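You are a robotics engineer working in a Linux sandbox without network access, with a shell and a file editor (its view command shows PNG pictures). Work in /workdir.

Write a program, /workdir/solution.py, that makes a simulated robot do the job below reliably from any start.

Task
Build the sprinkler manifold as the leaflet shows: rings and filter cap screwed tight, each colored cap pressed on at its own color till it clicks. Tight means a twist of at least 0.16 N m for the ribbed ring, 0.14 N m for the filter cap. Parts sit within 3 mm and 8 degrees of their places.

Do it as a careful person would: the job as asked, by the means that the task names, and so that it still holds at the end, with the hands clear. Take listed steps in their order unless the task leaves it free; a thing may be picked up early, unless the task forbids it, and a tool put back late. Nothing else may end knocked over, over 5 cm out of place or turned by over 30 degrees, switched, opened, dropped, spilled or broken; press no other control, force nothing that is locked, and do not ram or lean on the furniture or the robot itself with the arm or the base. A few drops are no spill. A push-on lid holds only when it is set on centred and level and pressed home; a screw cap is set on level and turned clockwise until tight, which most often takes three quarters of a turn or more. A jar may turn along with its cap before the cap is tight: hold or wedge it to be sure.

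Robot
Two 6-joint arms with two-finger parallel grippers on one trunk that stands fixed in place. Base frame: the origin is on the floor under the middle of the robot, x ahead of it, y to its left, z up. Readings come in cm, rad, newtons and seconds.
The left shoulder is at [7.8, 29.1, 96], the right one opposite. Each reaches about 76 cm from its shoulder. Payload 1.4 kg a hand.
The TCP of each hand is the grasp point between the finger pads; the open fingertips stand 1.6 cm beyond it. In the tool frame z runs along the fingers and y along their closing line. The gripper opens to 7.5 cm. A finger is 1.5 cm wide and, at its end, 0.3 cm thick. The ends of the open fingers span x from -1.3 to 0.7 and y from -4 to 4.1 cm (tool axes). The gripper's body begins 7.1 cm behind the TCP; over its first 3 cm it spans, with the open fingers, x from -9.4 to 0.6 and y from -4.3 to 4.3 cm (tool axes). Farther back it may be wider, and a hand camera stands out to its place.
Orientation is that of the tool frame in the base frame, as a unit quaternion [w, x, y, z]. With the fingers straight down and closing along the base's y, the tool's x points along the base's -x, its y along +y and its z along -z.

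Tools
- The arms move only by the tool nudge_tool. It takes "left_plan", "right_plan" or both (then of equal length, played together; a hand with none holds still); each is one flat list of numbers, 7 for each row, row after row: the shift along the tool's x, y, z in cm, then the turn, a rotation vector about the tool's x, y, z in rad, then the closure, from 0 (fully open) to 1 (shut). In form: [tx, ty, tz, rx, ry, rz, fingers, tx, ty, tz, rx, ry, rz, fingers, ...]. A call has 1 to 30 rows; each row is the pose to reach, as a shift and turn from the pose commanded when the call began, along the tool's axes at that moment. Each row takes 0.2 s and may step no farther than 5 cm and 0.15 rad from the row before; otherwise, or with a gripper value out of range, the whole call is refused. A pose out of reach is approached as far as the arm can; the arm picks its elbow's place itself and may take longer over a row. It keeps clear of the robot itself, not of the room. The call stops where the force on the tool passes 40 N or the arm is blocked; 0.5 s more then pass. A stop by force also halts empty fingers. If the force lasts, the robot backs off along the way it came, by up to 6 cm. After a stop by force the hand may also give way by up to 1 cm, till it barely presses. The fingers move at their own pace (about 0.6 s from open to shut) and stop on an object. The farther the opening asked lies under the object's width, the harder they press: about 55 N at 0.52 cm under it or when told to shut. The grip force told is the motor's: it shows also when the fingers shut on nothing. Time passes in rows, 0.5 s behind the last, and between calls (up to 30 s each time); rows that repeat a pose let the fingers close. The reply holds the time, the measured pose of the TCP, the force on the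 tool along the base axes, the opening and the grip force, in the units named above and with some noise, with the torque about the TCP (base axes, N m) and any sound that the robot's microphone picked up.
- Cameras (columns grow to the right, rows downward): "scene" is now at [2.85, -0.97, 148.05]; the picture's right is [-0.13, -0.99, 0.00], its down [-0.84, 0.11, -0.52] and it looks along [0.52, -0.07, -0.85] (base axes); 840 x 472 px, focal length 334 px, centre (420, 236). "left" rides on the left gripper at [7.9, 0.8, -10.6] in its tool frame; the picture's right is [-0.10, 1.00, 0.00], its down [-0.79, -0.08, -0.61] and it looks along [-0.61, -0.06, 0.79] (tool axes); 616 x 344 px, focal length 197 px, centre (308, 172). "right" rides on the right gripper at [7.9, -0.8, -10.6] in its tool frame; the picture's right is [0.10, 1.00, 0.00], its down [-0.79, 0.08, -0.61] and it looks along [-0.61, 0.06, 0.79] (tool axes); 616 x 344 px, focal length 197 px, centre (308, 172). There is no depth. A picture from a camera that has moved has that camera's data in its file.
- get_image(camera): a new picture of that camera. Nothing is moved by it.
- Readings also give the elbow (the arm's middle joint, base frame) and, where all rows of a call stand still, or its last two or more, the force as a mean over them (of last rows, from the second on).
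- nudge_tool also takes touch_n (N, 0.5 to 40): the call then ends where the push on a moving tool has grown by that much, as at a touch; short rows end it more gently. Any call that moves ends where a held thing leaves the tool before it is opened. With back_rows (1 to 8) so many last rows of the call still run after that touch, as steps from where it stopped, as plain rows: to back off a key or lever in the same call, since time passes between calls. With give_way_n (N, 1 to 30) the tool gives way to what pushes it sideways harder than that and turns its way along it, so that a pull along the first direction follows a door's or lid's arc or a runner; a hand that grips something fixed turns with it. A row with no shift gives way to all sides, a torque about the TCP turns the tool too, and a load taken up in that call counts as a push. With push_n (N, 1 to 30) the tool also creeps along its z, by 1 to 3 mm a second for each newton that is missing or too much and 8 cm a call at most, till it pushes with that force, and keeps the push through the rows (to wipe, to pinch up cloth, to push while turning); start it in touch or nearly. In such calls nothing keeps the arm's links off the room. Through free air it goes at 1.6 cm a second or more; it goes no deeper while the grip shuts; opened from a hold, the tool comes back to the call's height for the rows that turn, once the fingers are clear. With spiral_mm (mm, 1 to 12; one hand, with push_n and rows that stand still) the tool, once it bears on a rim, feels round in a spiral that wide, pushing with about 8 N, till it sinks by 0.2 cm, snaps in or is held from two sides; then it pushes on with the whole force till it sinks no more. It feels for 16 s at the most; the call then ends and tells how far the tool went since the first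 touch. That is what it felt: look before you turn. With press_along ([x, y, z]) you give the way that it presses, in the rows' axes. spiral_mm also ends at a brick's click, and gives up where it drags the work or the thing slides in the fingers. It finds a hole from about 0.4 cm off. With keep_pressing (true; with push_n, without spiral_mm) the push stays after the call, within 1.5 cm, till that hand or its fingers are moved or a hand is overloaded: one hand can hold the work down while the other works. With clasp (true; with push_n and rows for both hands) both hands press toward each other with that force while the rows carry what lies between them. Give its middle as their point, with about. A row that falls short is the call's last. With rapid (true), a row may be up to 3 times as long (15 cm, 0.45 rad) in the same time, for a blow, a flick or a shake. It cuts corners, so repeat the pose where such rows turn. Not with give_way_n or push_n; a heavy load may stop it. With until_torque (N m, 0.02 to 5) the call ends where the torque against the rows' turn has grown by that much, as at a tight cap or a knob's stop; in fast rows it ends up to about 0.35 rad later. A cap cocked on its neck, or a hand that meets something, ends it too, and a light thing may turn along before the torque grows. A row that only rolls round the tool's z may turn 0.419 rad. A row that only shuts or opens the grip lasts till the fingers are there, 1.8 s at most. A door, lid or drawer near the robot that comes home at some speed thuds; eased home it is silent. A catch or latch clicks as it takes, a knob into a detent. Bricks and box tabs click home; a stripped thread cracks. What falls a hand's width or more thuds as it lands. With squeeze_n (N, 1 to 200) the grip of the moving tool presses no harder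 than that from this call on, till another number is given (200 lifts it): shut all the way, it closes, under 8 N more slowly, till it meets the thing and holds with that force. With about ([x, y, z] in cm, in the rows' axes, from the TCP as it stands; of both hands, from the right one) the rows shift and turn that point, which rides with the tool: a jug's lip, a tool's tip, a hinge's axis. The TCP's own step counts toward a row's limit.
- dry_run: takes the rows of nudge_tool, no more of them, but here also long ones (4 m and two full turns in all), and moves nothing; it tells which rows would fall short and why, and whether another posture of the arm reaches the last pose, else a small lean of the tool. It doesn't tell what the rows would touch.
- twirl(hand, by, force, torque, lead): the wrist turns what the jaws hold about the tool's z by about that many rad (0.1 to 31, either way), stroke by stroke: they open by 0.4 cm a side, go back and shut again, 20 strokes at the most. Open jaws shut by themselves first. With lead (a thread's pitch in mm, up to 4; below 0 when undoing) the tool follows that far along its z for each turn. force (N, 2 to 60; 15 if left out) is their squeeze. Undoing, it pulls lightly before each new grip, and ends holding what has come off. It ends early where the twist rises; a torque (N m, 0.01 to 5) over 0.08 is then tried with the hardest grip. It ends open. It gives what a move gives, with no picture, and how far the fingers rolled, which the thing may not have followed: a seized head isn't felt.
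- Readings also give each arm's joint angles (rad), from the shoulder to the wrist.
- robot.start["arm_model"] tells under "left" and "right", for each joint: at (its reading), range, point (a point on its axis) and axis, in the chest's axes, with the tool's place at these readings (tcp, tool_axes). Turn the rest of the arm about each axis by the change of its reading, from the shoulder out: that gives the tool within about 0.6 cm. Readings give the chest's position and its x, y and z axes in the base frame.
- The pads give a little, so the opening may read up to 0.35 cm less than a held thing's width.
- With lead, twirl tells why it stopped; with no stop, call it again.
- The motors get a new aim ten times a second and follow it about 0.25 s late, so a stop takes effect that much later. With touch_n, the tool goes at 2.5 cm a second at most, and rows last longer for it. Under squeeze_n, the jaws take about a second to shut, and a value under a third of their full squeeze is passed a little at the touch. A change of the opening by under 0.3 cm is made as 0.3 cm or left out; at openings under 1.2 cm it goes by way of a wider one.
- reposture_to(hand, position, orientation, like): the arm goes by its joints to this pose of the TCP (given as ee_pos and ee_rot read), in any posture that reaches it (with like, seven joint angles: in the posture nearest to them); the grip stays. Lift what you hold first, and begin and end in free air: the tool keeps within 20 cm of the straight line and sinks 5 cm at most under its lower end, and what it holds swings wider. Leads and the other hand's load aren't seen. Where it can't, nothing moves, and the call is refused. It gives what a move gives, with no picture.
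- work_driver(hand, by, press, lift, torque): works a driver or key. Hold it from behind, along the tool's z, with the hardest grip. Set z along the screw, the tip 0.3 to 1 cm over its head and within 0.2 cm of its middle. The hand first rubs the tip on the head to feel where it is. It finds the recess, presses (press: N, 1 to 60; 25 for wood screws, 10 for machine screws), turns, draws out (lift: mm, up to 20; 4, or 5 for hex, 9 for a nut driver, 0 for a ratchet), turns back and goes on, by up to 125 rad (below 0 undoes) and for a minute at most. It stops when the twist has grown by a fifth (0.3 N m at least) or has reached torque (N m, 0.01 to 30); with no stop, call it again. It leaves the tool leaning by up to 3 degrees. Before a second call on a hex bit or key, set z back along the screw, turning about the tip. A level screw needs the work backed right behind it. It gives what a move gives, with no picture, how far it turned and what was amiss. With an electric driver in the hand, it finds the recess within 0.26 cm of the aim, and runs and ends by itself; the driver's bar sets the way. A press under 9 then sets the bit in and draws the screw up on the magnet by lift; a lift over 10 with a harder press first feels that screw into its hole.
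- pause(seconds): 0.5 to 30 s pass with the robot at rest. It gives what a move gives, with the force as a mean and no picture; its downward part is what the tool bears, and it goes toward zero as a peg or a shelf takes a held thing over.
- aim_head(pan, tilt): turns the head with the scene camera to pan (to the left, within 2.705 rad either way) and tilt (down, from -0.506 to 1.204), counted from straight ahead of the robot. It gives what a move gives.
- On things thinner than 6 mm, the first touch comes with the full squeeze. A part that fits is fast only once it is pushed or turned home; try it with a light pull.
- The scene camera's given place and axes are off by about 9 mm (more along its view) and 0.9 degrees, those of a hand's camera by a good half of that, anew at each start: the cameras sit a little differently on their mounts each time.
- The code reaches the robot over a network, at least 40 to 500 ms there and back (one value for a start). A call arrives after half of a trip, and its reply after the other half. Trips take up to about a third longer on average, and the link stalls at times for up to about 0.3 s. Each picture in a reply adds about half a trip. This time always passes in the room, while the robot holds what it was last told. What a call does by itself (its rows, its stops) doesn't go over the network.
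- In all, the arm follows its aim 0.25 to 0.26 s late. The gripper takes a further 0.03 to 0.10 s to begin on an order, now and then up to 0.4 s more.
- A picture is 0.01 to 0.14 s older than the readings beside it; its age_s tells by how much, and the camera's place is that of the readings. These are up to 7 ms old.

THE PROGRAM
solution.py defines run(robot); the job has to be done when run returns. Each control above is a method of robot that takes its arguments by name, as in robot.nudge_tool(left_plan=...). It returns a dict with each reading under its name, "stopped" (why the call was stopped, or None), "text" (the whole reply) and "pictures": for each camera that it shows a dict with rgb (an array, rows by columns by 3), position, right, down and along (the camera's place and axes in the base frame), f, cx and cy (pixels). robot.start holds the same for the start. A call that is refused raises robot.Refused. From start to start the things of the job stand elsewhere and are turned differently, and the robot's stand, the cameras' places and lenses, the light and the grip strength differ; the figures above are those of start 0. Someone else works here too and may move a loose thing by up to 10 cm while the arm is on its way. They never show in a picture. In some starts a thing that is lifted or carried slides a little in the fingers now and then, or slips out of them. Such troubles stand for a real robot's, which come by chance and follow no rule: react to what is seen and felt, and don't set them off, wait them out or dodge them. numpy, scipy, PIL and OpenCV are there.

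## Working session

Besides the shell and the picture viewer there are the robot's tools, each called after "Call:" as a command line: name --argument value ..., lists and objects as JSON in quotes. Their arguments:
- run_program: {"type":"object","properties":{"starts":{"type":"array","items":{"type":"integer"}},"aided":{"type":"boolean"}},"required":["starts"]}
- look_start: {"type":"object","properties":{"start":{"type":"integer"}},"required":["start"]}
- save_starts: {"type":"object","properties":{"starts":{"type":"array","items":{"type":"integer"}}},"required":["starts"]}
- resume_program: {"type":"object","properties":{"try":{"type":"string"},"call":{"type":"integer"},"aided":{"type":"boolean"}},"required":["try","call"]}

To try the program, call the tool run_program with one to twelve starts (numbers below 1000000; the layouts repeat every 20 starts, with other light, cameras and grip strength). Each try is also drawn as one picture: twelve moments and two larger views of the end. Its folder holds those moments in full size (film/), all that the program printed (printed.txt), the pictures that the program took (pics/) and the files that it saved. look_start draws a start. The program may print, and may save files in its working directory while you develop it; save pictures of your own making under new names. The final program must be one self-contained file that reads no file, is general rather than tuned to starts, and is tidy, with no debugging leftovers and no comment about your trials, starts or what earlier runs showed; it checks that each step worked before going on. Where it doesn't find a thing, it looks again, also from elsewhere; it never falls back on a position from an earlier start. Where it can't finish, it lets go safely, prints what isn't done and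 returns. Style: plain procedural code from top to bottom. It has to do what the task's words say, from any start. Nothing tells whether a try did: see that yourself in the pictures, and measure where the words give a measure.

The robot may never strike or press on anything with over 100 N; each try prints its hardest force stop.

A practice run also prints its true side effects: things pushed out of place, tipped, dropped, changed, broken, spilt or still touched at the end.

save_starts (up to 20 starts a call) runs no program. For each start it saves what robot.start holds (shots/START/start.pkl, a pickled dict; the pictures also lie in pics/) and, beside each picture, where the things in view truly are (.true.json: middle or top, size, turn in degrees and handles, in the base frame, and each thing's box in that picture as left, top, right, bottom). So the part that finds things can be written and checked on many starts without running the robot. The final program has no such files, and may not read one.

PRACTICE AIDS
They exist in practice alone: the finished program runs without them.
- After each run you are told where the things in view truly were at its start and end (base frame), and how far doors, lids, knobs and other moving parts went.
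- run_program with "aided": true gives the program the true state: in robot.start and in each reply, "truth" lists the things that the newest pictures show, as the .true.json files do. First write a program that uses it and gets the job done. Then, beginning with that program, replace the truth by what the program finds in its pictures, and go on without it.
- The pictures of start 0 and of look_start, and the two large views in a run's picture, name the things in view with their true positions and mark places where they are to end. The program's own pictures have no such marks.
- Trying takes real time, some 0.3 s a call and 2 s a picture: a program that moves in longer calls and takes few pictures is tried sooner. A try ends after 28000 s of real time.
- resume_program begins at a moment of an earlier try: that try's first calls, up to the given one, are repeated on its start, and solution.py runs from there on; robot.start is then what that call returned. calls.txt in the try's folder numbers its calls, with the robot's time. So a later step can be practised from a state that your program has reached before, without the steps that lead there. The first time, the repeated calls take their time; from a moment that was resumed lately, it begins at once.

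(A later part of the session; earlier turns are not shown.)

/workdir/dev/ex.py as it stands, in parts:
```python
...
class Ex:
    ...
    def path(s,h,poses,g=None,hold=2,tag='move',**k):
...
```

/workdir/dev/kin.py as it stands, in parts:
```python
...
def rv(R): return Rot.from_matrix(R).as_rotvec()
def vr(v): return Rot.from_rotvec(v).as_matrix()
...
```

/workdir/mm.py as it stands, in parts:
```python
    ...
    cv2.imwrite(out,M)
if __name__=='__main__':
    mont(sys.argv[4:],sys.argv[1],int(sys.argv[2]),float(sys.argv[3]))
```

View /tmp/a.png

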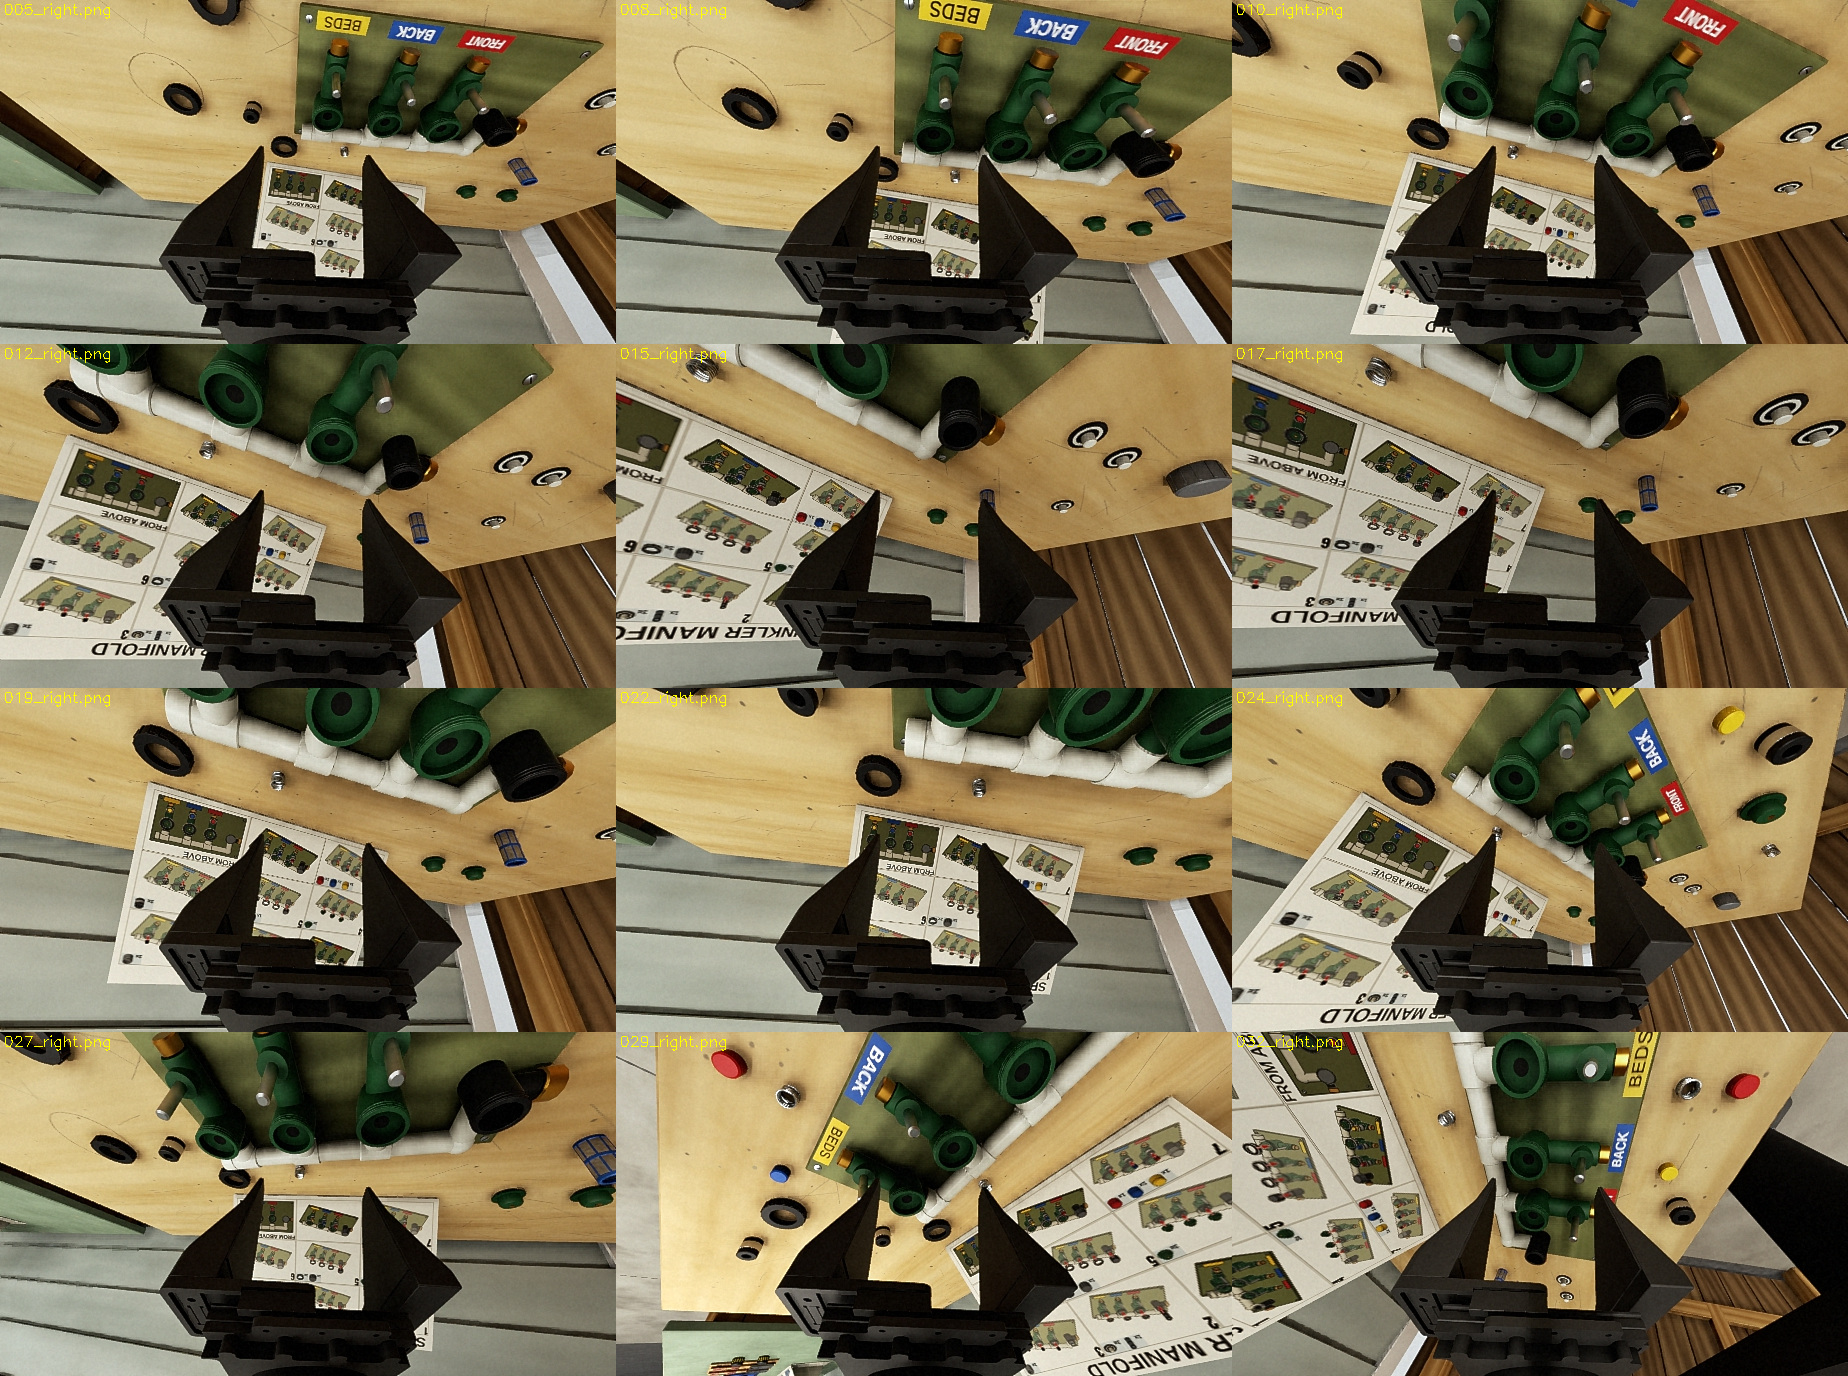

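View /tmp/b.png

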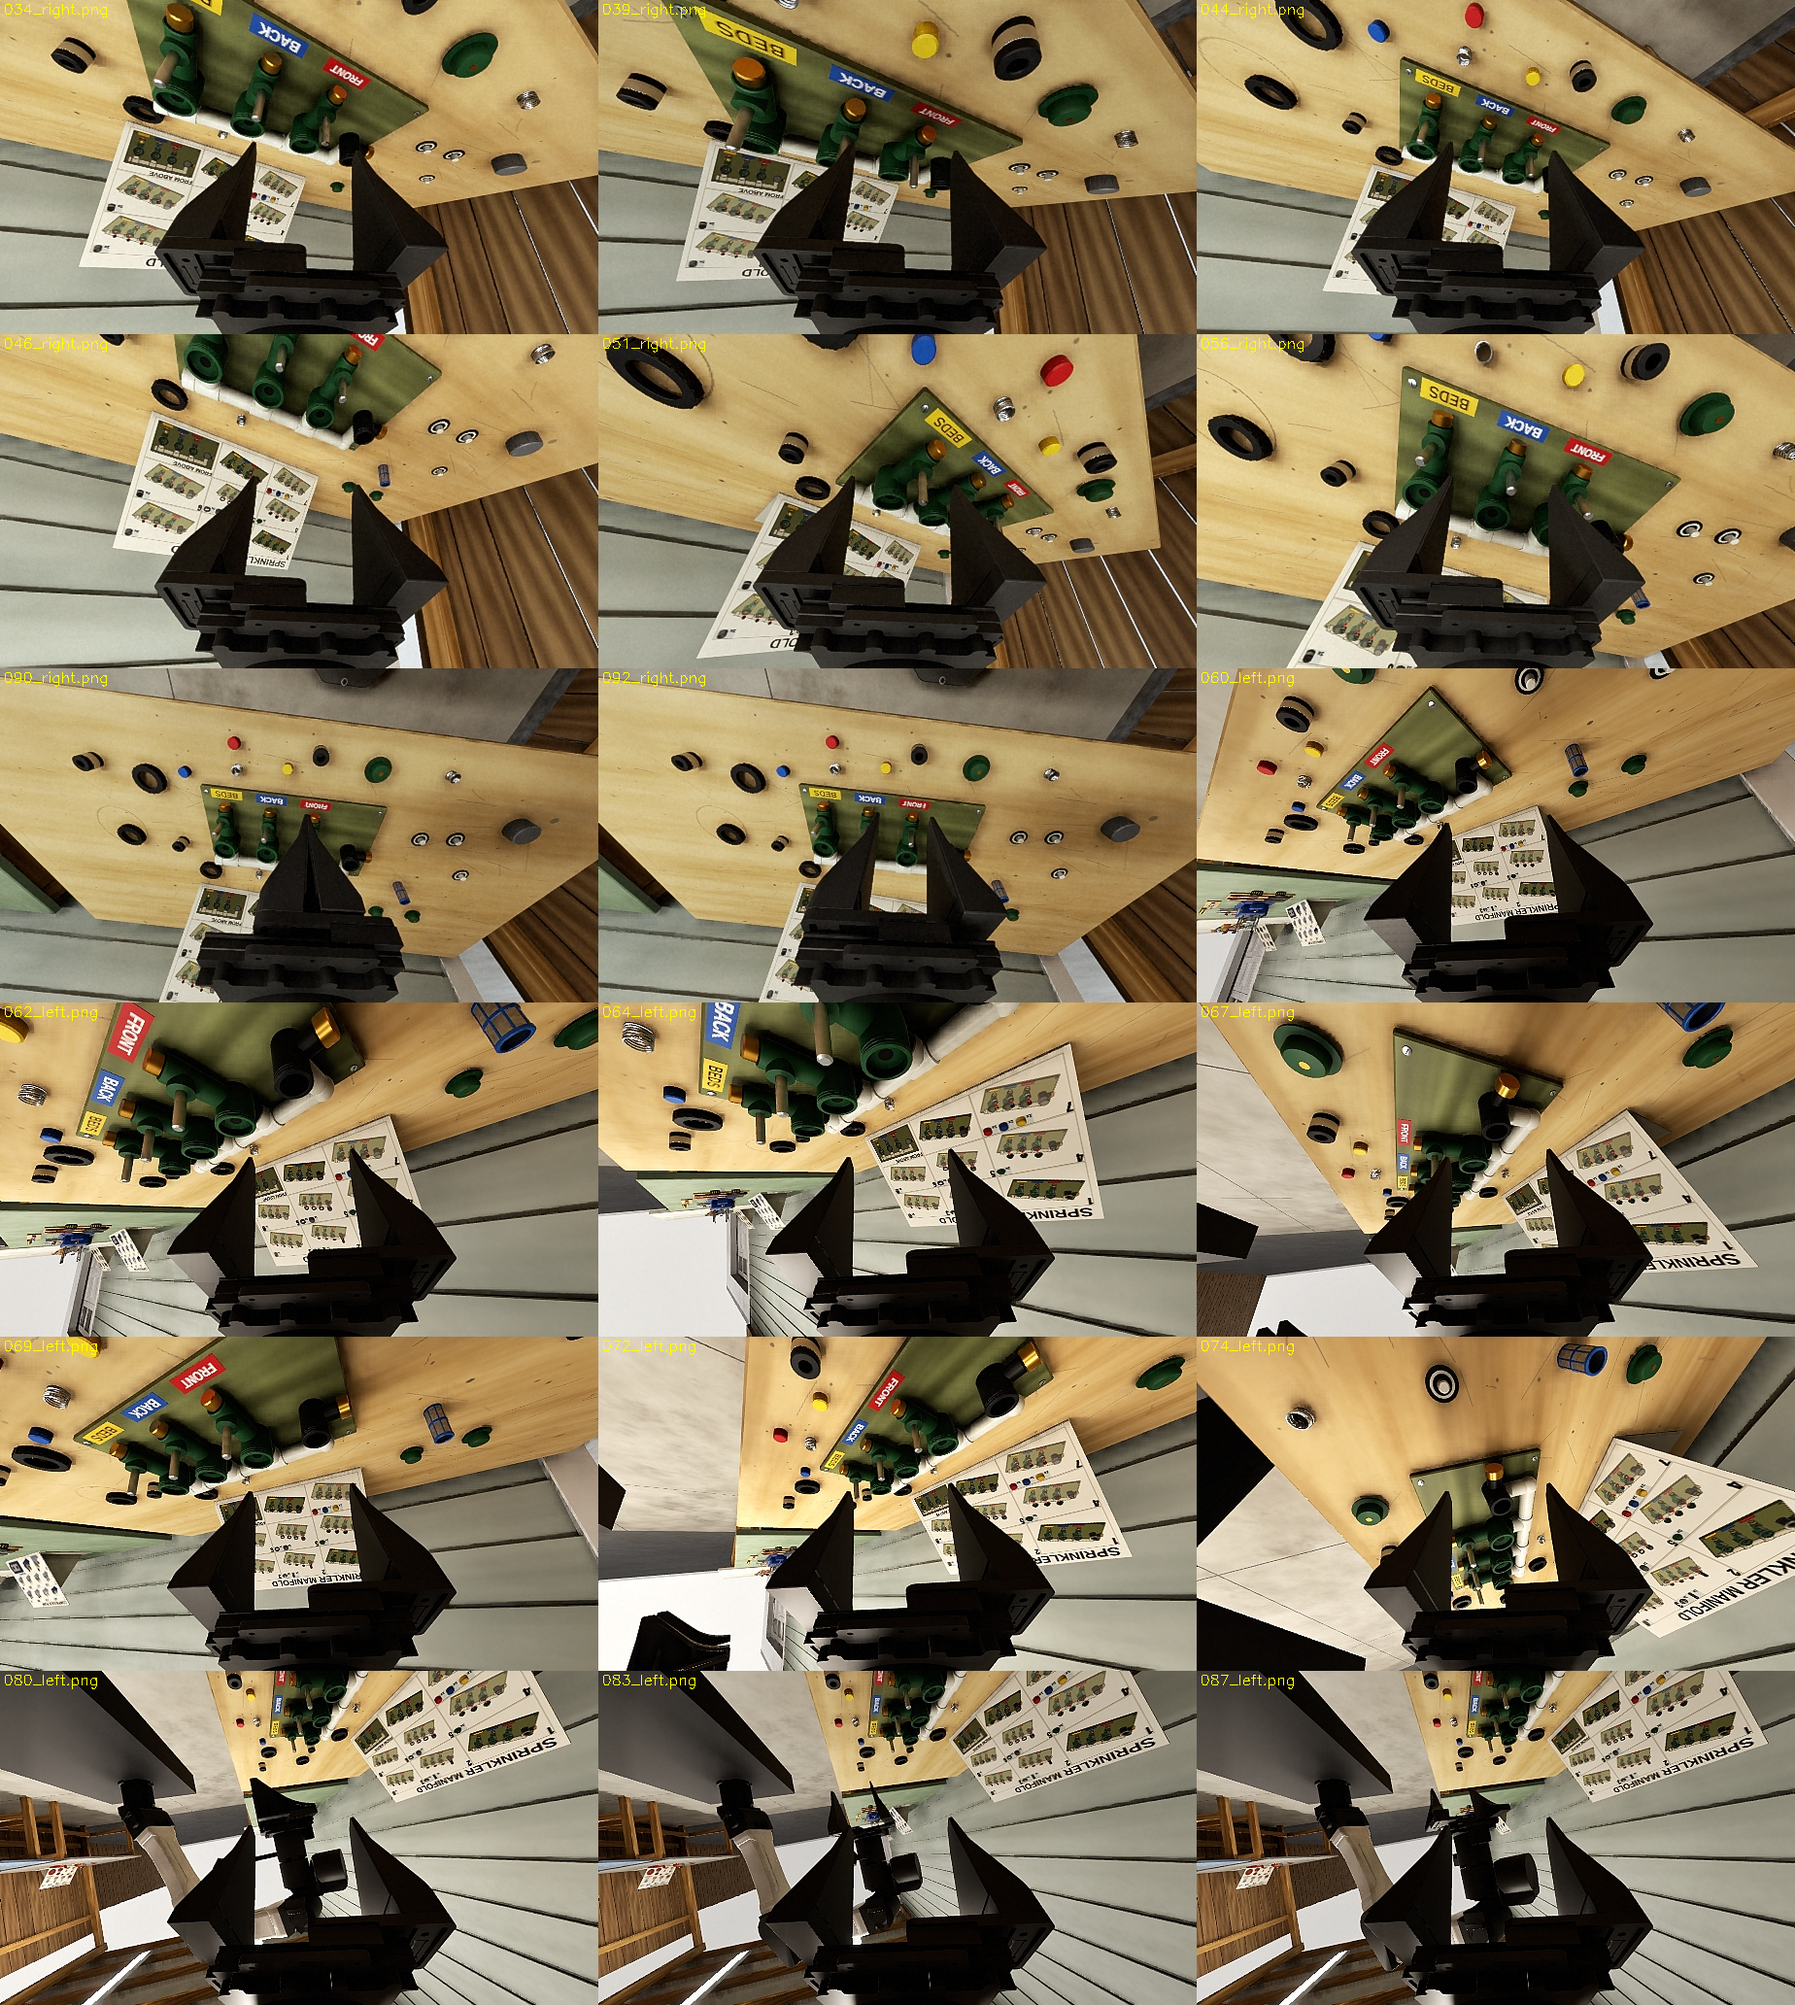

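```bash
cd /workdir/runs/005_start0/pics; cat > /workdir/dev/crop.py <<'E'
import cv2, numpy as np, sys
def crop(f,box,sc,rot=True,gamma=0.6):
    im=cv2.imread(f) if isinstance(f,str) else f
    x0,y0,x1,y1=box
    c=cv2.resize(im[y0:y1,x0:x1],None,fx=sc,fy=sc,interpolation=cv2.INTER_CUBIC)
    c=(255*(c/255.)**gamma).astype(np.uint8)
    return np.ascontiguousarray(c[::-1,::-1]) if rot else c
def tile(ims,cols,out=None):
    h=max(i.shape[0] for i in ims); w=max(i.shape[1] for i in ims); rows=(len(ims)+cols-1)//cols
    M=np.zeros((rows*h,cols*w,3),np.uint8)
    for k,i in enumerate(ims): M[k//cols*h:k//cols*h+i.shape[0],k%cols*w:k%cols*w+i.shape[1]]=i
    if out: cv2.imwrite(out,M)
    return M
E
python3 -c "
import sys; sys.path.insert(0,'/workdir/dev')
from crop import *
tile([crop('008_right.png',(350,10,580,190),3.5),crop('012_right.png',(180,0,450,160),3),crop('080_left.png',(190,90,390,270),3.5,gamma=0.45),crop('084_scene.png',(380,100,580,280),3.5,False,0.45)],2,'/tmp/a.png')"
```

```text
(no output)
```

View /tmp/a.png

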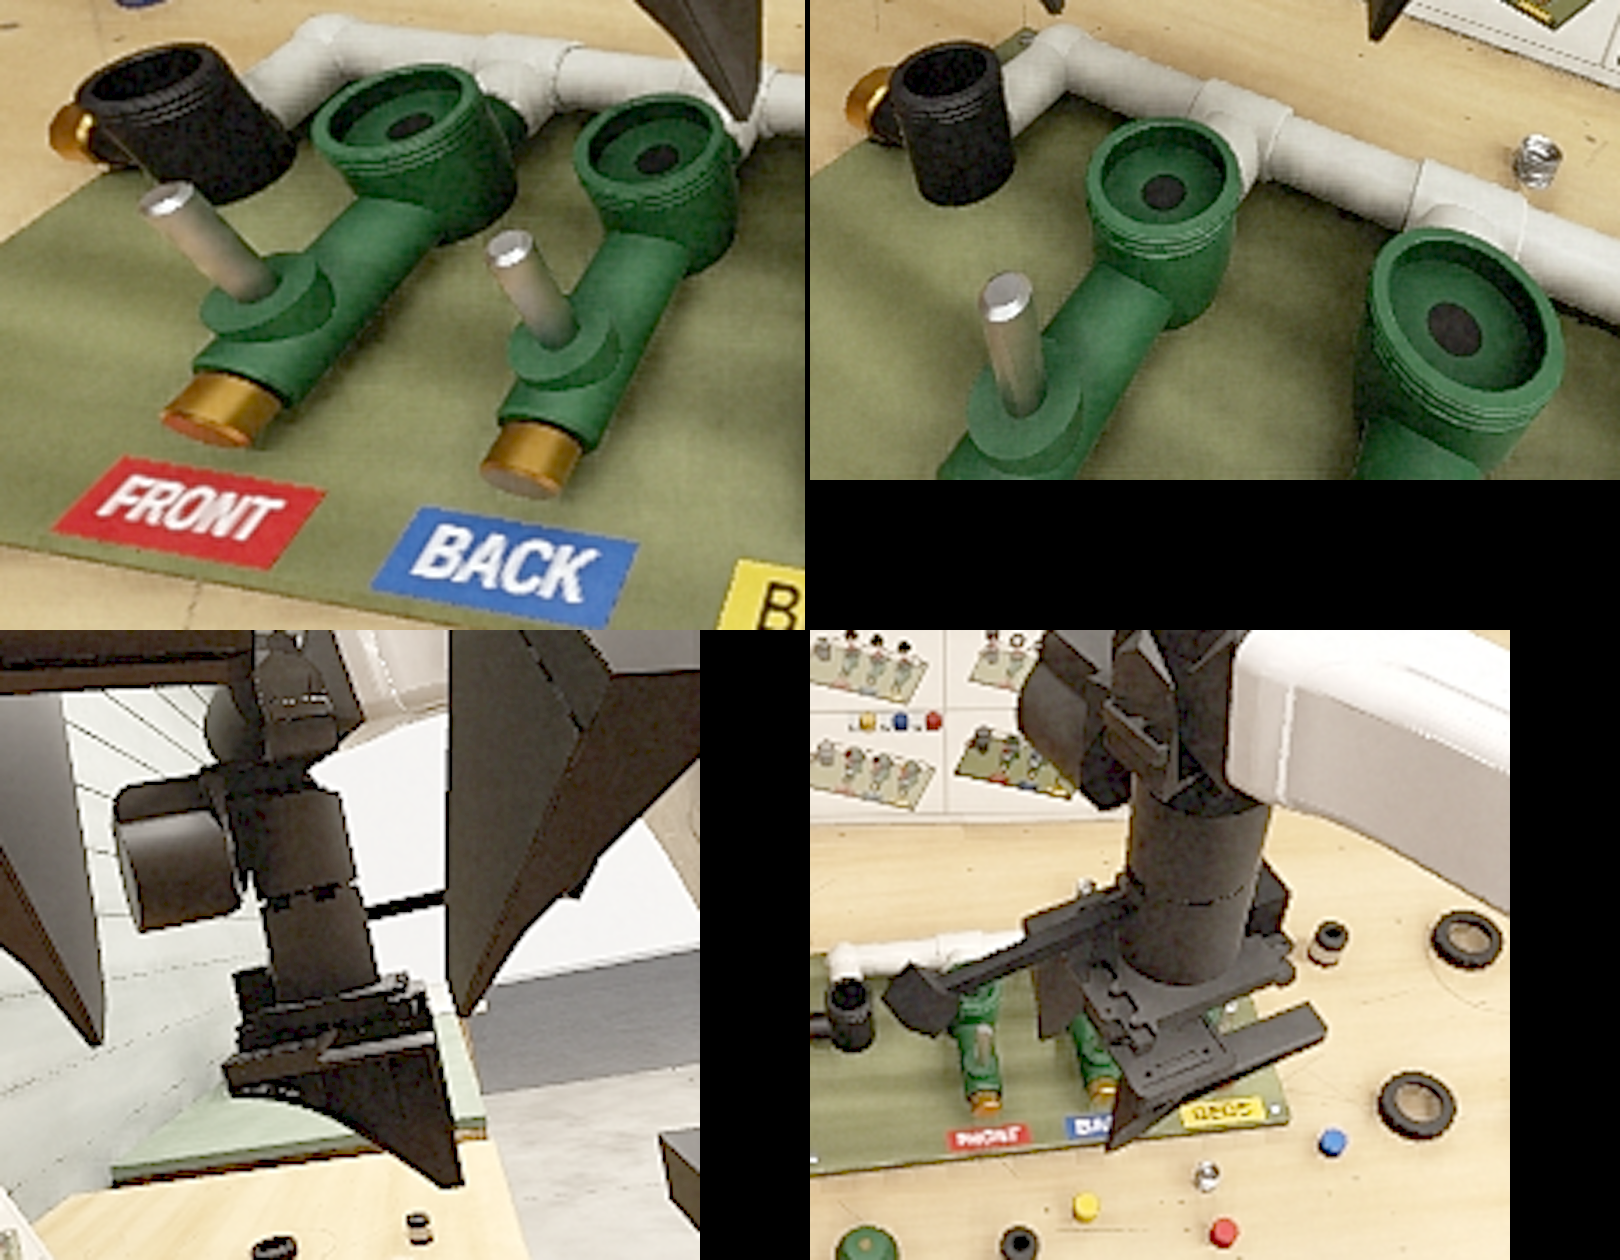

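```bash
cd /workdir; cat > dev/ba0.py <<'E'
import sys; sys.path.insert(0,'/workdir/dev')
from ex import *; from crop import *
from scipy.optimize import least_squares
L=pickle.load(open('/workdir/runs/005_start0/log.pkl','rb'))
pics=[(m['extra'],r) for k,m,r in L if k=='pic']
def camof(p): return np.array(p['position']),np.array([p['right'],p['down'],p['along']]).T
def proj(p,C,R,X):
    Y=(np.asarray(X)-C)@R; return Y[...,:2]/Y[...,2:]*p['f']+[p['cx'],p['cy']]
out=[]
for c,r in pics:
    p=r['pictures'][c]; C,R=camof(p)
    T=[t for t in r['truth'] if 'box' in t]
    # the boxes are those of the true camera?
    X=np.array([t['centre'] for t in T]); U=np.array([[(t['box'][0]+t['box'][2])/2,(t['box'][1]+t['box'][3])/2] for t in T])
    if len(T)<4: print(c,len(T)); continue
    f=lambda x:(proj(p,C+x[:3],vr(x[3:])@R,X)-U).ravel()
    s=least_squares(f,np.zeros(6),loss='soft_l1')
    print(c,len(T),'rms0 %.1f rms %.2f'%(f(np.zeros(6)).std(),s.fun.std()),s.x[:3],np.degrees(s.x[3:]))
E
python3 dev/ba0.py | head -20
```

```text
scene 0
right 0
right 0
right 0
right 0
right 0
right 0
right 0
right 0
right 0
right 0
right 0
right 0
right 0
right 0
right 0
right 0
right 0
right 0
left 0
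```

```bash
cd /workdir; cat > dev/ba0.py <<'E'
import sys; sys.path.insert(0,'/workdir/dev')
from ex import *; from crop import *; import json
from scipy.optimize import least_squares
def camof(p): return np.array(p['position']),np.array([p['right'],p['down'],p['along']]).T
def proj(p,C,R,X):
    Y=(np.asarray(X)-C)@R; return Y[...,:2]/Y[...,2:]*p['f']+[p['cx'],p['cy']]
if __name__=='__main__':
  for i in range(5):
   S=pickle.load(open(f'shots/{i}/start.pkl','rb'))
   for c in ('scene','left','right'):
    p=S['pictures'][c]; C,R=camof(p)
    T=[t for t in json.load(open(f'shots/{i}/pics/000_{c}.true.json'))['things'] if 'box' in t]
    X=np.array([t['centre'] for t in T]); U=np.array([[(t['box'][0]+t['box'][2])/2,(t['box'][1]+t['box'][3])/2] for t in T])
    if len(T)<4: print(c,len(T)); continue
    f=lambda x:(proj(p,C+x[:3],vr(x[3:])@R,X)-U).ravel()
    s=least_squares(f,np.zeros(6),loss='soft_l1')
    print(i,c,len(T),'rms0 %.1f rms %.2f'%(f(np.zeros(6)).std(),s.fun.std()),s.x[:3],np.degrees(s.x[3:]))
    if i==0 and c=='scene': C0,R0,p0=C+s.x[:3],vr(s.x[3:])@R,p
  # rectify at z=74.8
  sc=28; xs=np.arange(66,38,-1/sc); ys=np.arange(6,-36,-1/sc)
  G=np.stack([*np.meshgrid(xs,ys,indexing='ij'),np.full((len(xs),len(ys)),74.8)],-1)
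  U=(proj(p0,C0,R0,G)-0.5).astype(np.float32)
  im=cv2.remap(p0['rgb'][:,:,::-1],U[...,0],U[...,1],cv2.INTER_CUBIC)
  for x in range(40,66,2): cv2.putText(im,str(x),(0,int((66-x)*sc)+4),0,0.4,(255,0,0)); cv2.line(im,(20,int((66-x)*sc)),(2000,int((66-x)*sc)),(255,120,0),1) if x%4==0 else 0
  for y in range(-34,6,2): cv2.putText(im,str(y),(int((6-y)*sc)-10,12),0,0.4,(255,0,0)); cv2.line(im,(int((6-y)*sc),20),(int((6-y)*sc),2000),(255,120,0),1) if y%4==0 else 0
  cv2.imwrite('/tmp/a.png',im); print(C0)
E
python3 dev/ba0.py
```

```text
0 scene 14 rms0 1.8 rms 0.42 [-0.633  0.001  0.56 ] [-0.501  0.047 -0.19 ]
0 left 14 rms0 9.9 rms 0.53 [-1.323 -0.438 -0.485] [ 1.358 -5.043 -3.855]
0 right 15 rms0 2.4 rms 0.76 [ 0.254 -0.585  0.528] [ 0.354  2.029 -0.12 ]
1 scene 15 rms0 1.8 rms 0.43 [ 1.004 -0.047  0.249] [ 0.679 -0.152  0.373]
1 left 8 rms0 7.4 rms 0.68 [-0.305 -0.508  0.762] [ 2.422 -0.089  2.123]
1 right 13 rms0 3.4 rms 0.43 [-0.459 -0.307 -0.282] [-0.204 -1.839  1.948]
2 scene 16 rms0 4.3 rms 0.30 [-0.67  -1.101  1.744] [-0.204 -0.106 -0.29 ]
2 left 12 rms0 13.4 rms 2.06 [ 1.447 -0.759  0.659] [-3.354  4.639 -0.528]
2 right 14 rms0 3.2 rms 0.58 [ 0.199 -0.919 -0.303] [-0.284 -1.022  1.893]
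3 scene 13 rms0 1.5 rms 1.22 [ 0.067 -0.321 -0.183] [ 0.372 -0.598 -0.192]
3 left 16 rms0 5.9 rms 1.31 [-1.147 -0.781 -0.37 ] [-0.73  -3.319  1.609]
3 right 13 rms0 5.4 rms 0.57 [-0.061  0.627 -0.04 ] [ 0.282 -1.073 -2.384]
4 scene 15 rms0 1.2 rms 0.65 [ 0.925 -0.644 -0.479] [ 0.389  0.705 -0.478]
4 left 9 rms0 6.2 rms 1.43 [0.254 0.621 0.24 ] [-1.501 -1.44   1.894]
4 right 14 rms0 4.9 rms 0.53 [-0.814  0.17   0.025] [-0.62  -0.914 -2.277]
[  2.217  -0.969 148.61 ]
```

View /tmp/a.png

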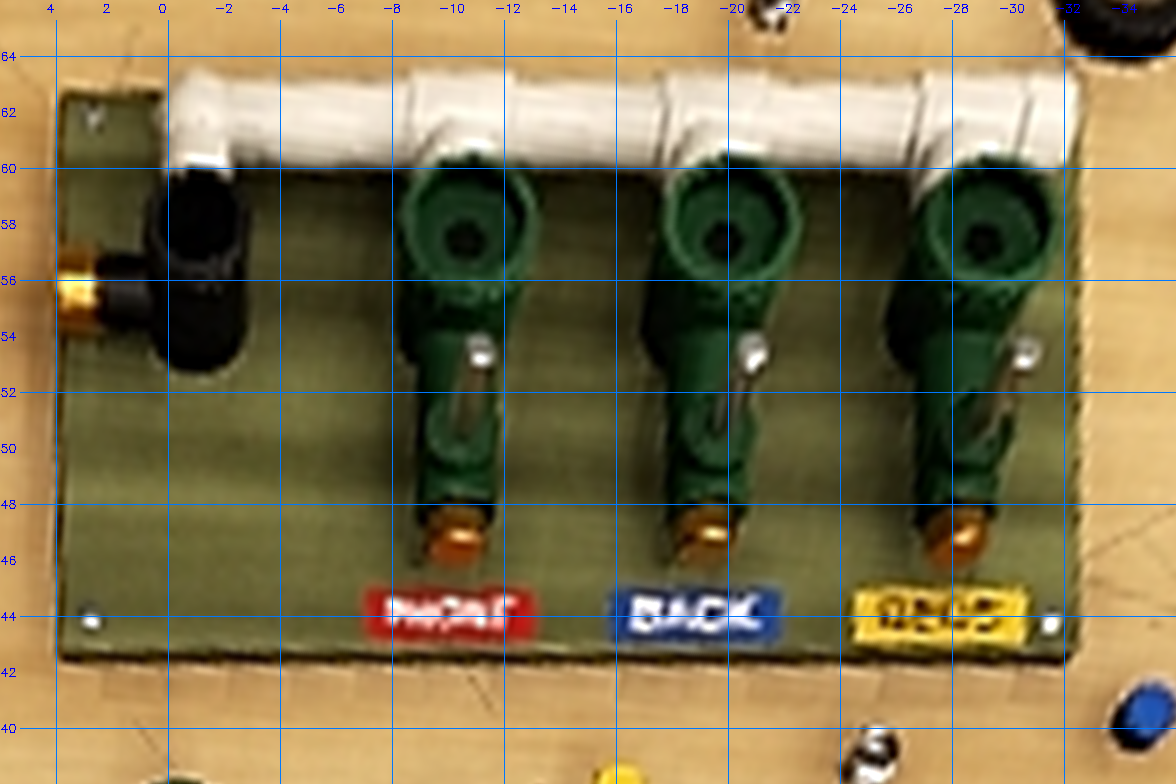

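```bash
cd /workdir; cat > dev/vis.py <<'E'
from kin import *
import cv2
# tube: base xyz, axis xyz, length, outer radius, inner radius, rgb ; box: low xyz, high xyz, rgb
WOOD=(215,170,105); OLIVE=(90,95,45); GREEN=(28,80,45); BLACK=(24,22,22); WHITE=(215,208,195); BRASS=(190,120,30); STEEL=(190,180,165)
RED=(195,30,30); BLUE=(35,75,160); YELLOW=(225,185,35)
def tube(base,axis,length,r,hole,rgb): return [*base,*axis,length,r,hole,*rgb]
def post(x,y,z0,z1,r,hole,rgb): return tube((x,y,z0),(0,0,1),z1-z0,r,hole,rgb)
def cast(C,D,tubes,boxes):
    """Distance and expected colour along the unit rays D from C."""
    a,ln,r,ri=tubes[:,3:6],tubes[:,6],tubes[:,7],tubes[:,8]
    w=C-tubes[:,:3]; wa=(w*a).sum(1); da=D@a.T
    A=1-da*da+1e-12; B=D@w.T-wa*da; Cc=(w*w).sum(1)-wa*wa
    with np.errstate(invalid='ignore',divide='ignore'):
        t_out=(-B-np.sqrt(B*B-A*(Cc-r*r)))/A
        t_in=(-B+np.sqrt(B*B-A*(Cc-ri*ri)))/A
        t_cap=(np.where(wa>ln,ln,0)-wa)/da
        rad=Cc+2*B*t_cap+A*t_cap**2
        T=[np.where((t>0)&(np.abs(wa+t*da-ln/2)<ln/2),t,1e3) for t in (t_out,t_in)]
        T.append(np.where((t_cap>0)&(rad<r*r)&(rad>=ri*ri),t_cap,1e3))
    T=np.hstack(T); k=T.argmin(1); n=np.arange(len(D)); t=T[n,k]; face,k=np.divmod(k,len(tubes))
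    up=np.clip((w[k,2]+t*D[:,2]-(wa[k]+t*da[n,k])*a[k,2])/r[k],-1,1)
    light=np.choose(face,[0.68+0.32*up,0.4,0.68+0.32*np.abs(a[k,2])])
    rgb=np.where(t[:,None]<1e3,tubes[k,9:]*light[:,None],WOOD)
    for b in boxes:
        with np.errstate(divide='ignore'):
            t0,t1=(b[:3]-C)/D,(b[3:6]-C)/D
        near=np.minimum(t0,t1); tn=near.max(1)
        hit=(tn>0)&(tn<np.maximum(t0,t1).min(1))&(tn<t)
        t[hit]=tn[hit]; rgb[hit]=b[6:]*np.where(near[hit].argmax(1)==2,1,0.55)[:,None]
    return t,rgb
def layout(C,tubes,boxes,f,gap=4):
    """Where to sample the edges: (index, kind, share) for tubes and for boxes."""
    ts=[];bs=[]
    for i,t in enumerate(tubes):
        k=f/np.linalg.norm(t[:3]+t[3:6]*t[6]/2-C)/gap
        for kind,size in enumerate([6.3*t[7],6.3*t[7],6.3*t[8],6.3*t[8],t[6],t[6]]):
            n=int(min(size*k,60)); n=max(n,10) if kind<4 and size>0 else n
            ts.append(np.c_[np.full(n,i),np.full(n,kind),(np.arange(n)+.5)/max(n,1)])
    for i,b in enumerate(boxes):
        k=f/np.linalg.norm((b[:3]+b[3:6])/2-C)/gap
        for kind in range(8 if b[5]-b[2]>0.2 else 4):
            n=int(min((b[3+kind%2]-b[kind%2])*k,50))
            bs.append(np.c_[np.full(n,i),np.full(n,kind),(np.arange(n)+.5)/max(n,1)])
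    return np.vstack(ts),(np.vstack(bs) if bs else np.zeros((0,3)))
def unit(v): return v/np.linalg.norm(v,axis=-1,keepdims=True)
def samples(C,tubes,boxes,ts,bs):
    t=tubes[ts[:,0].astype(int)]; kind=ts[:,1].astype(int); s=ts[:,2:]
    a=t[:,3:6]; w=C-t[:,:3]; w=w-(w*a).sum(1,keepdims=True)*a; dist=np.linalg.norm(w,axis=1,keepdims=True)
    e1=w/dist; e2=np.cross(a,e1); side=(kind>=4)[:,None]
    r=np.where((kind==2)|(kind==3),t[:,8],t[:,7])[:,None]
    ang=np.where(side,np.arccos(np.minimum(r/dist,1))*np.where(kind==4,1,-1)[:,None],2*np.pi*s)
    X=t[:,:3]+a*t[:,6:7]*np.where(side,s,(kind%2)[:,None])+r*(e1*np.cos(ang)+e2*np.sin(ang))
    G=np.where(side,a,e2*np.cos(ang)-e1*np.sin(ang))
    if len(bs):
        b=boxes[bs[:,0].astype(int)]; kind=bs[:,1].astype(int); s=bs[:,2]; far=(kind//2)%2
        F=np.c_[np.where(kind%2==0,s,far),np.where(kind%2==1,s,far),kind<4]
        X=np.vstack([X,b[:,:3]+F*(b[:,3:6]-b[:,:3])]); G=np.vstack([G,np.eye(3)[kind%2]])
    return X,G
def project(p,C,R,X):
    Y=(np.asarray(X)-C)@R
    return Y[...,:2]/np.maximum(Y[...,2:],0.5)*p['f']+[p['cx'],p['cy']]
def rays(p,R,U): return unit(np.c_[(U-[p['cx'],p['cy']])/p['f'],np.ones(len(U))]@R.T)
def edges(p,C,R,tubes,boxes,X,G,mask=None):
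    U=project(p,C,R,X); N=unit(project(p,C,R,X+0.01*G)-U+1e-12)[:,::-1]*[1,-1]
    H,W=p['rgb'].shape[:2]
    ok=np.flatnonzero((U[:,0]>5)&(U[:,0]<W-5)&(U[:,1]>5)&(U[:,1]<H-5)&((X-C)@R[:,2]>2))
    if mask is not None: ok=ok[mask[U[ok,1].astype(int),U[ok,0].astype(int)]==0]
    ok=ok[cast(C,unit(X[ok]-C),tubes,boxes)[0]>np.linalg.norm(X[ok]-C,axis=1)-0.08]
    c=[cast(C,rays(p,R,U[ok]+k*N[ok]),tubes,boxes)[1] for k in (-1.8,-0.3,0.3,1.8)]
    step=c[2]-c[1]; size=np.linalg.norm(step,axis=1)
    good=(size>14)&(np.linalg.norm(c[0]-c[1],axis=1)+np.linalg.norm(c[3]-c[2],axis=1)<0.5*size)
    return ok[good],U[ok[good]],N[ok[good]],step[good]
def match(p,U,N,step,reach):
    """Offset of the best fitting edge along each normal, and its weight."""
    s=np.arange(-reach-1,reach+1.01,0.5); T=N[:,::-1]*[1,-1]; img=p['rgb'].astype(np.float32)
    prof=0
    for k in (-1.2,0,1.2):
        P=((U+k*T-0.5)[:,None]+s[:,None]*N[:,None]).astype(np.float32)
        prof=prof+cv2.remap(img,P[...,0],P[...,1],cv2.INTER_CUBIC,borderMode=cv2.BORDER_REPLICATE)/3
    d=prof[:,2:]-prof[:,:-2]; g=(d*unit(step)[:,None]).sum(2)
    g=g*np.clip(g/(np.linalg.norm(d,axis=2)+1e-6),0,1)**2
    size=np.linalg.norm(step,axis=1)[:,None]
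    peak=(g[:,1:-1]>=g[:,2:])&(g[:,1:-1]>g[:,:-2])
    score=np.where(peak,np.minimum(g[:,1:-1]/size,0.6+0.1*g[:,1:-1]/size)*np.exp(-0.5*(s[2:-2]/reach)**2),0)
    k=score.argmax(1)+1; n=np.arange(len(U)); a,b,c=g[n,k-1],g[n,k],g[n,k+1]
    off=s[k+1]+0.25*np.clip((a-c)/np.minimum(a-2*b+c,-1e-6),-1,1)
    wt=np.where((score.max(1)>0.1)&(b>3),np.clip(b/20,0.2,1),0)
    return off,wt
def fit_cam(p,C,R,tubes,boxes,mask=None,reaches=(8,5,3,2,2),sig=(1.5,0.06)):
    C0,R0=C,R; prior=np.repeat(1/np.array(sig),3)
    for reach in reaches:
        X,G=samples(C,tubes,boxes,*layout(C,tubes,boxes,p['f']))
        ok,U,N,step=edges(p,C,R,tubes,boxes,X,G,mask); X=X[ok]
        off,wt=match(p,U,N,step,reach); V=U+off[:,None]*N
        for it in range(6):
            res=((project(p,C,R,X)-V)*N).sum(1)
            Y=(X-C)@R; g=np.c_[N,-(N*Y[:,:2]).sum(1)/Y[:,2]]*p['f']/Y[:,2:]@R.T
            J=np.c_[-g,np.cross(g,X-C)]
            w=wt/(1+(res/(0.25*reach))**2)**2/(0.5*reach)**2
            Hs=J.T@(J*w[:,None])+np.diag(prior**2)
            dx=-np.linalg.solve(Hs,J.T@(w*res)+prior**2*np.r_[C-C0,rv(R@R0.T)])
            C=C+dx[:3]; R=vr(dx[3:])@R
    return C,R,dict(U=U,V=V,res=res,wt=wt,good=((np.abs(res)<0.8)&(wt>0)).mean(),n=len(U),H=Hs)
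def camof(p):
    u,_,v=np.linalg.svd(np.array([p['right'],p['down'],p['along']]).T)
    return np.array(p['position'],float),u@v
def overlay(p,info,sc=2,box=None,gamma=0.6):
    im=cv2.resize(p['rgb'][:,:,::-1],None,fx=sc,fy=sc,interpolation=cv2.INTER_CUBIC); im=(255*(im/255.)**gamma).astype(np.uint8)
    for u,r,w in zip(info['U'],info['res'],info['wt']):
        cv2.circle(im,(int((u[0]*sc-.5)*16),int((u[1]*sc-.5)*16)),16,(255,0,0) if w==0 else (0,255,0) if abs(r)<0.8 else (0,0,255),-1,cv2.LINE_AA,4)
    if box: im=im[box[1]*sc:box[3]*sc,box[0]*sc:box[2]*sc]
    return im
E
cat > dev/board.py <<'E'
from vis import *
G0=dict(px=10,py=18,pz=0.8,lx=-8.5,lw=3.0,lh=1.0,y0=4.1,pitch=8.8,cx=2.3,cz=5.0,cr=2.25,ci=1.9,cf=3.9,dr=0.6,sx=-4.3,sz=8.0,sr=0.5,bz=4.0,br=1.25,oz=2.3,orr=1.3,ox=-6.3,nx=-7.6,nr=1.1,
        fx=2.2,fy=13.2,fz=5.4,fr=1.8,fi=1.4,wx=7.5,wz=2.3,wr=1.2,tr=1.35,tl=1.8,iy=16.2,ie=17.8,ir=1.3,iz=2.3,kx=9,ky=17,kr=0.3,kz=0.1,ur=0.9,we=-17,cb=2.25,cbz=4.0)
def board(g):
    g=type('g',(),g); T=[]; B=[[-g.px,-g.py,0,g.px,g.py,g.pz,*OLIVE]]
    for i,c in enumerate((RED,BLUE,YELLOW)):
        y=g.y0-i*g.pitch
        B.append([g.lx-g.lh,y-g.lw,g.pz,g.lx+g.lh,y+g.lw,g.pz+0.02,*c])
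        T+=[post(g.cx,y,g.pz,g.cf,g.cr,0,GREEN),post(g.cx,y,g.cf,g.cz,g.cr,g.ci,GREEN),post(g.cx,y,g.cf,g.cf+0.01,g.dr,0,BLACK),
            post(g.sx,y,g.oz,g.bz,g.br,0,GREEN),post(g.sx,y,g.bz,g.sz,g.sr,0,STEEL),
            tube((g.ox,y,g.oz),(1,0,0),g.cx-g.ox,g.orr,0,GREEN),tube((g.nx,y,g.oz),(1,0,0),g.ox-g.nx,g.nr,0,BRASS),
            tube((g.wx,y-g.tl,g.wz),(0,1,0),2*g.tl,g.tr,0,WHITE),tube((g.cx,y,g.wz),(1,0,0),g.wx-g.cx,g.tr,0,WHITE)]
    T+=[post(g.fx,g.fy,g.pz,g.fz,g.fr,g.fi,BLACK),post(g.fx,g.fy,g.pz,g.pz+0.1,g.fi,0,BLACK),tube((g.wx,g.we,g.wz),(0,1,0),g.fy-g.we,g.wr,0,WHITE),tube((g.fx+g.fr-.3,g.fy,g.wz),(1,0,0),g.wx-g.fx-g.fr+.3,g.wr,0,WHITE),
        tube((g.fx,g.fy+g.fr-.3,g.iz),(0,1,0),g.iy-g.fy-g.fr+.3,g.ur,0,BLACK),tube((g.fx,g.iy,g.iz),(0,1,0),g.ie-g.iy,g.ir,0,BRASS)]
    T+=[post(a*g.kx,b*g.ky,g.pz,g.pz+g.kz,g.kr,0,STEEL) for a in(-1,1) for b in(-1,1)]
    return np.array(T,float),np.array(B,float)
def handmask():
    m=np.zeros((344,616),np.uint8)
    cv2.fillPoly(m,[np.array([[268,138],[262,245],[355,245],[355,145],[375,145],[470,250],[440,344],[180,344],[150,255],[250,138]])],1); return m
E
cat > /tmp/t.py <<'E'
import sys; sys.path.insert(0,'/workdir/dev')
from board import *; from crop import tile
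np.set_printoptions(precision=2,suppress=True,linewidth=200)
L=pickle.load(open('/workdir/runs/005_start0/log.pkl','rb'))
pics=[(m['extra'],r) for k,m,r in L if k=='pic']
O=np.array([52.7,-14.2,74]); T,B=board(G0); ims=[]; out=[]
corr={'right':(np.array([.25,-.3,.3]),np.radians([0.35,2,0])),'left':(np.array([-1,-.4,-.5]),np.radians([1.4,-5,-3.8])),'scene':(np.array([-.63,0,.56]),np.radians([-.5,.05,-.19]))}
S=L[0][2]['pictures']
for i,(c,r) in enumerate(pics[:26]):
    p=r['pictures'][c]; C,R=camof(p); R0=camof(S[c])[1]
    C1=C+R@R0.T@corr[c][0]-O; R1=R@R0.T@vr(corr[c][1])@R0
    t=time.time()
    C2,R2,info=fit_cam(p,C1,R1,T,B,handmask() if c!='scene' else None,reaches=(14,10,8,5,3,2,2))
    print(i,c,info['n'],'%.2f'%info['good'],R.T@(C2+O-C),np.degrees(rv(R.T@R2)),'%.2f'%(time.time()-t))
    out.append((c,r,C2,R2,info['good']))
    if i in(2,4,13,20): ims.append(overlay(p,info,2,(100,0,616,190)))
tile(ims,2,'/tmp/a.png'); pickle.dump(out,open('/tmp/fits.pkl','wb'))
E
python3 /tmp/t.py
```

```text
0 scene 450 0.73 [ 1.18  0.32 -0.34] [ 0.05 -0.2  -0.28] 0.11
1 right 697 0.46 [-0.87  0.01  0.37] [ 2.26 -0.68 -0.21] 0.12
2 right 700 0.33 [-0.85  0.04  0.46] [ 2.19 -0.72 -0.28] 0.12
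3 right 724 0.38 [-0.88 -0.09  0.42] [ 2.16 -0.43 -0.52] 0.13
4 right 510 0.44 [-1.46 -0.15  0.48] [ 2.45  0.26 -0.23] 0.10
5 right 267 0.52 [-1.49 -0.53  0.55] [ 2.15 -0.42  0.3 ] 0.08
6 right 251 0.43 [-1.39 -1.07  1.34] [2.34 0.03 0.79] 0.07
7 right 407 0.24 [-0.14  0.38  0.16] [3.13 0.03 0.61] 0.09
8 right 327 0.28 [-0.9  -0.17  0.5 ] [2.65 0.68 0.6 ] 0.08
9 right 623 0.37 [-1.16 -0.57  0.16] [1.84 0.28 1.01] 0.11
10 right 656 0.44 [-0.53 -0.25  0.39] [ 0.8  -1.48 -1.82] 0.12
11 right 573 0.45 [-0.09  0.49  1.1 ] [ 1.78 -1.93 -2.43] 0.11
12 right 623 0.37 [-1.29 -0.47 -0.33] [1.84 1.67 1.98] 0.11
13 right 647 0.30 [-0.23 -0.29  0.71] [ 2.33 -1.6  -1.13] 0.12
14 right 593 0.42 [0.12 0.54 0.43] [ 3.75 -2.53 -1.03] 0.11
15 right 556 0.58 [-1.82 -0.15  0.34] [ 2.05  0.09 -0.35] 0.11
16 right 442 0.54 [-1.18 -0.4   0.02] [ 1.85 -1.12 -0.51] 0.10
17 right 495 0.46 [-0.12  0.1   0.64] [ 2.54 -0.08  1.26] 0.10
18 right 587 0.39 [-1.11  0.35  0.32] [ 1.73 -0.41 -0.95] 0.11
19 left 475 0.48 [-0.76 -0.34 -0.06] [-3.03  0.29  5.03] 0.10
20 left 617 0.36 [-0.73 -0.71  0.26] [-3.34  0.22  4.68] 0.12
21 left 545 0.41 [-0.76 -0.35 -0.28] [-2.95  0.18  4.67] 0.11
22 left 356 0.26 [-0.   -0.17 -1.29] [-2.85 -1.12  5.72] 0.09
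23 left 593 0.45 [-0.96 -1.14 -0.04] [-4.62 -0.55  3.55] 0.12
24 left 533 0.54 [-0.85 -0.79  0.5 ] [-3.55  0.38  5.22] 0.11
25 left 329 0.28 [ 0.27 -0.91 -0.59] [-3.35  0.2   6.  ] 0.10
```

```bash
cd /workdir; cat > dev/ba.py <<'E'
import sys; sys.path.insert(0,'/workdir/dev')
from board import *; from crop import tile
np.set_printoptions(precision=2,suppress=True,linewidth=200)
def bundle(views,g,model,free,reaches,sig=0.3):
    g=dict(g)
    for reach in reaches:
        T,B=model(g); Ms=[model({**g,k:g[k]+1e-3}) for k in free]
        Hs=np.eye(len(free))/sig**2; bs=np.zeros(len(free)); tot=[]
        for v in views:
            p=v['p']; C,R,info=fit_cam(p,v['C'],v['R'],T,B,v['mask'],reaches=(reach,reach)); v.update(C=C,R=R,info=info)
            lay=layout(C,T,B,p['f']); X,G=samples(C,T,B,*lay); ok,U,N,step=edges(p,C,R,T,B,X,G,v['mask']); X=X[ok]
            off,wt=match(p,U,N,step,reach); res=-off
            Jg=np.array([((project(p,C,R,samples(C,t,b,*lay)[0][ok])-U)*N).sum(1)/1e-3 for t,b in Ms]).T
            Y=(X-C)@R; gg=np.c_[N,-(N*Y[:,:2]).sum(1)/Y[:,2]]*p['f']/Y[:,2:]@R.T; J=np.c_[-gg,np.cross(gg,X-C)]
            w=wt/(1+(res/(0.3*reach))**2)**2
            Hc=J.T@(J*w[:,None])+1e-3*np.eye(6); Hx=J.T@(Jg*w[:,None])
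            Hs+=Jg.T@(Jg*w[:,None])-Hx.T@np.linalg.solve(Hc,Hx); bs+=Jg.T@(w*res)-Hx.T@np.linalg.solve(Hc,J.T@(w*res)); tot.append(info['good'])
        d=-np.linalg.solve(Hs,bs)*1.3
        for k,x in zip(free,d): g[k]+=x
    print('good',np.round(tot,2)); print({k:round(float(v),3) for k,v in g.items()})
    return g
if __name__=='__main__':
    F=pickle.load(open('/tmp/fits.pkl','rb'))
    views=[dict(c=c,r=r,p=r['pictures'][c],C=C,R=R,mask=handmask() if c!='scene' else None) for c,r,C,R,_ in F]
    g=bundle(views,G0,board,[k for k in G0 if k not in('py',)],[6]*5+[4]*5+[3]*5+[2]*5)
    pickle.dump((g,views),open('/workdir/dev/ba1.pkl','wb'))
    tile([overlay(views[i]['p'],views[i]['info'],3,b)[::-1,::-1] for i,b in((2,(270,0,600,190)),(4,(60,0,390,190)),(14,(100,0,430,190)),(20,(70,0,400,190)))],2,'/tmp/a.png')
E
python3 dev/ba.py
```

```text
good [0.83 0.79 0.75 0.73 0.78 0.84 0.85 0.26 0.77 0.72 0.72 0.79 0.69 0.76 0.7  0.8  0.79 0.77 0.82 0.74 0.73 0.75 0.39 0.68 0.73 0.7 ]
{'px': 9.825, 'py': 18.0, 'pz': 1.008, 'lx': -8.612, 'lw': 3.03, 'lh': 0.933, 'y0': 4.281, 'pitch': 8.655, 'cx': 1.603, 'cz': 5.927, 'cr': 2.233, 'ci': 1.862, 'cf': 4.98, 'dr': 0.675, 'sx': -4.357, 'sz': 8.388, 'sr': 0.486, 'bz': 4.569, 'br': 1.235, 'oz': 2.602, 'orr': 1.355, 'ox': -6.216, 'nx': -7.369, 'nr': 0.929, 'fx': 1.604, 'fy': 13.22, 'fz': 5.917, 'fr': 1.773, 'fi': 1.344, 'wx': 7.345, 'wz': 2.594, 'wr': 1.239, 'tr': 1.505, 'tl': 1.686, 'iy': 16.705, 'ie': 17.89, 'ir': 1.286, 'iz': 2.589, 'kx': 8.799, 'ky': 16.848, 'kr': 0.173, 'kz': 0.024, 'ur': 1.043, 'we': -16.642, 'cb': 2.25, 'cbz': 4.0}
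```

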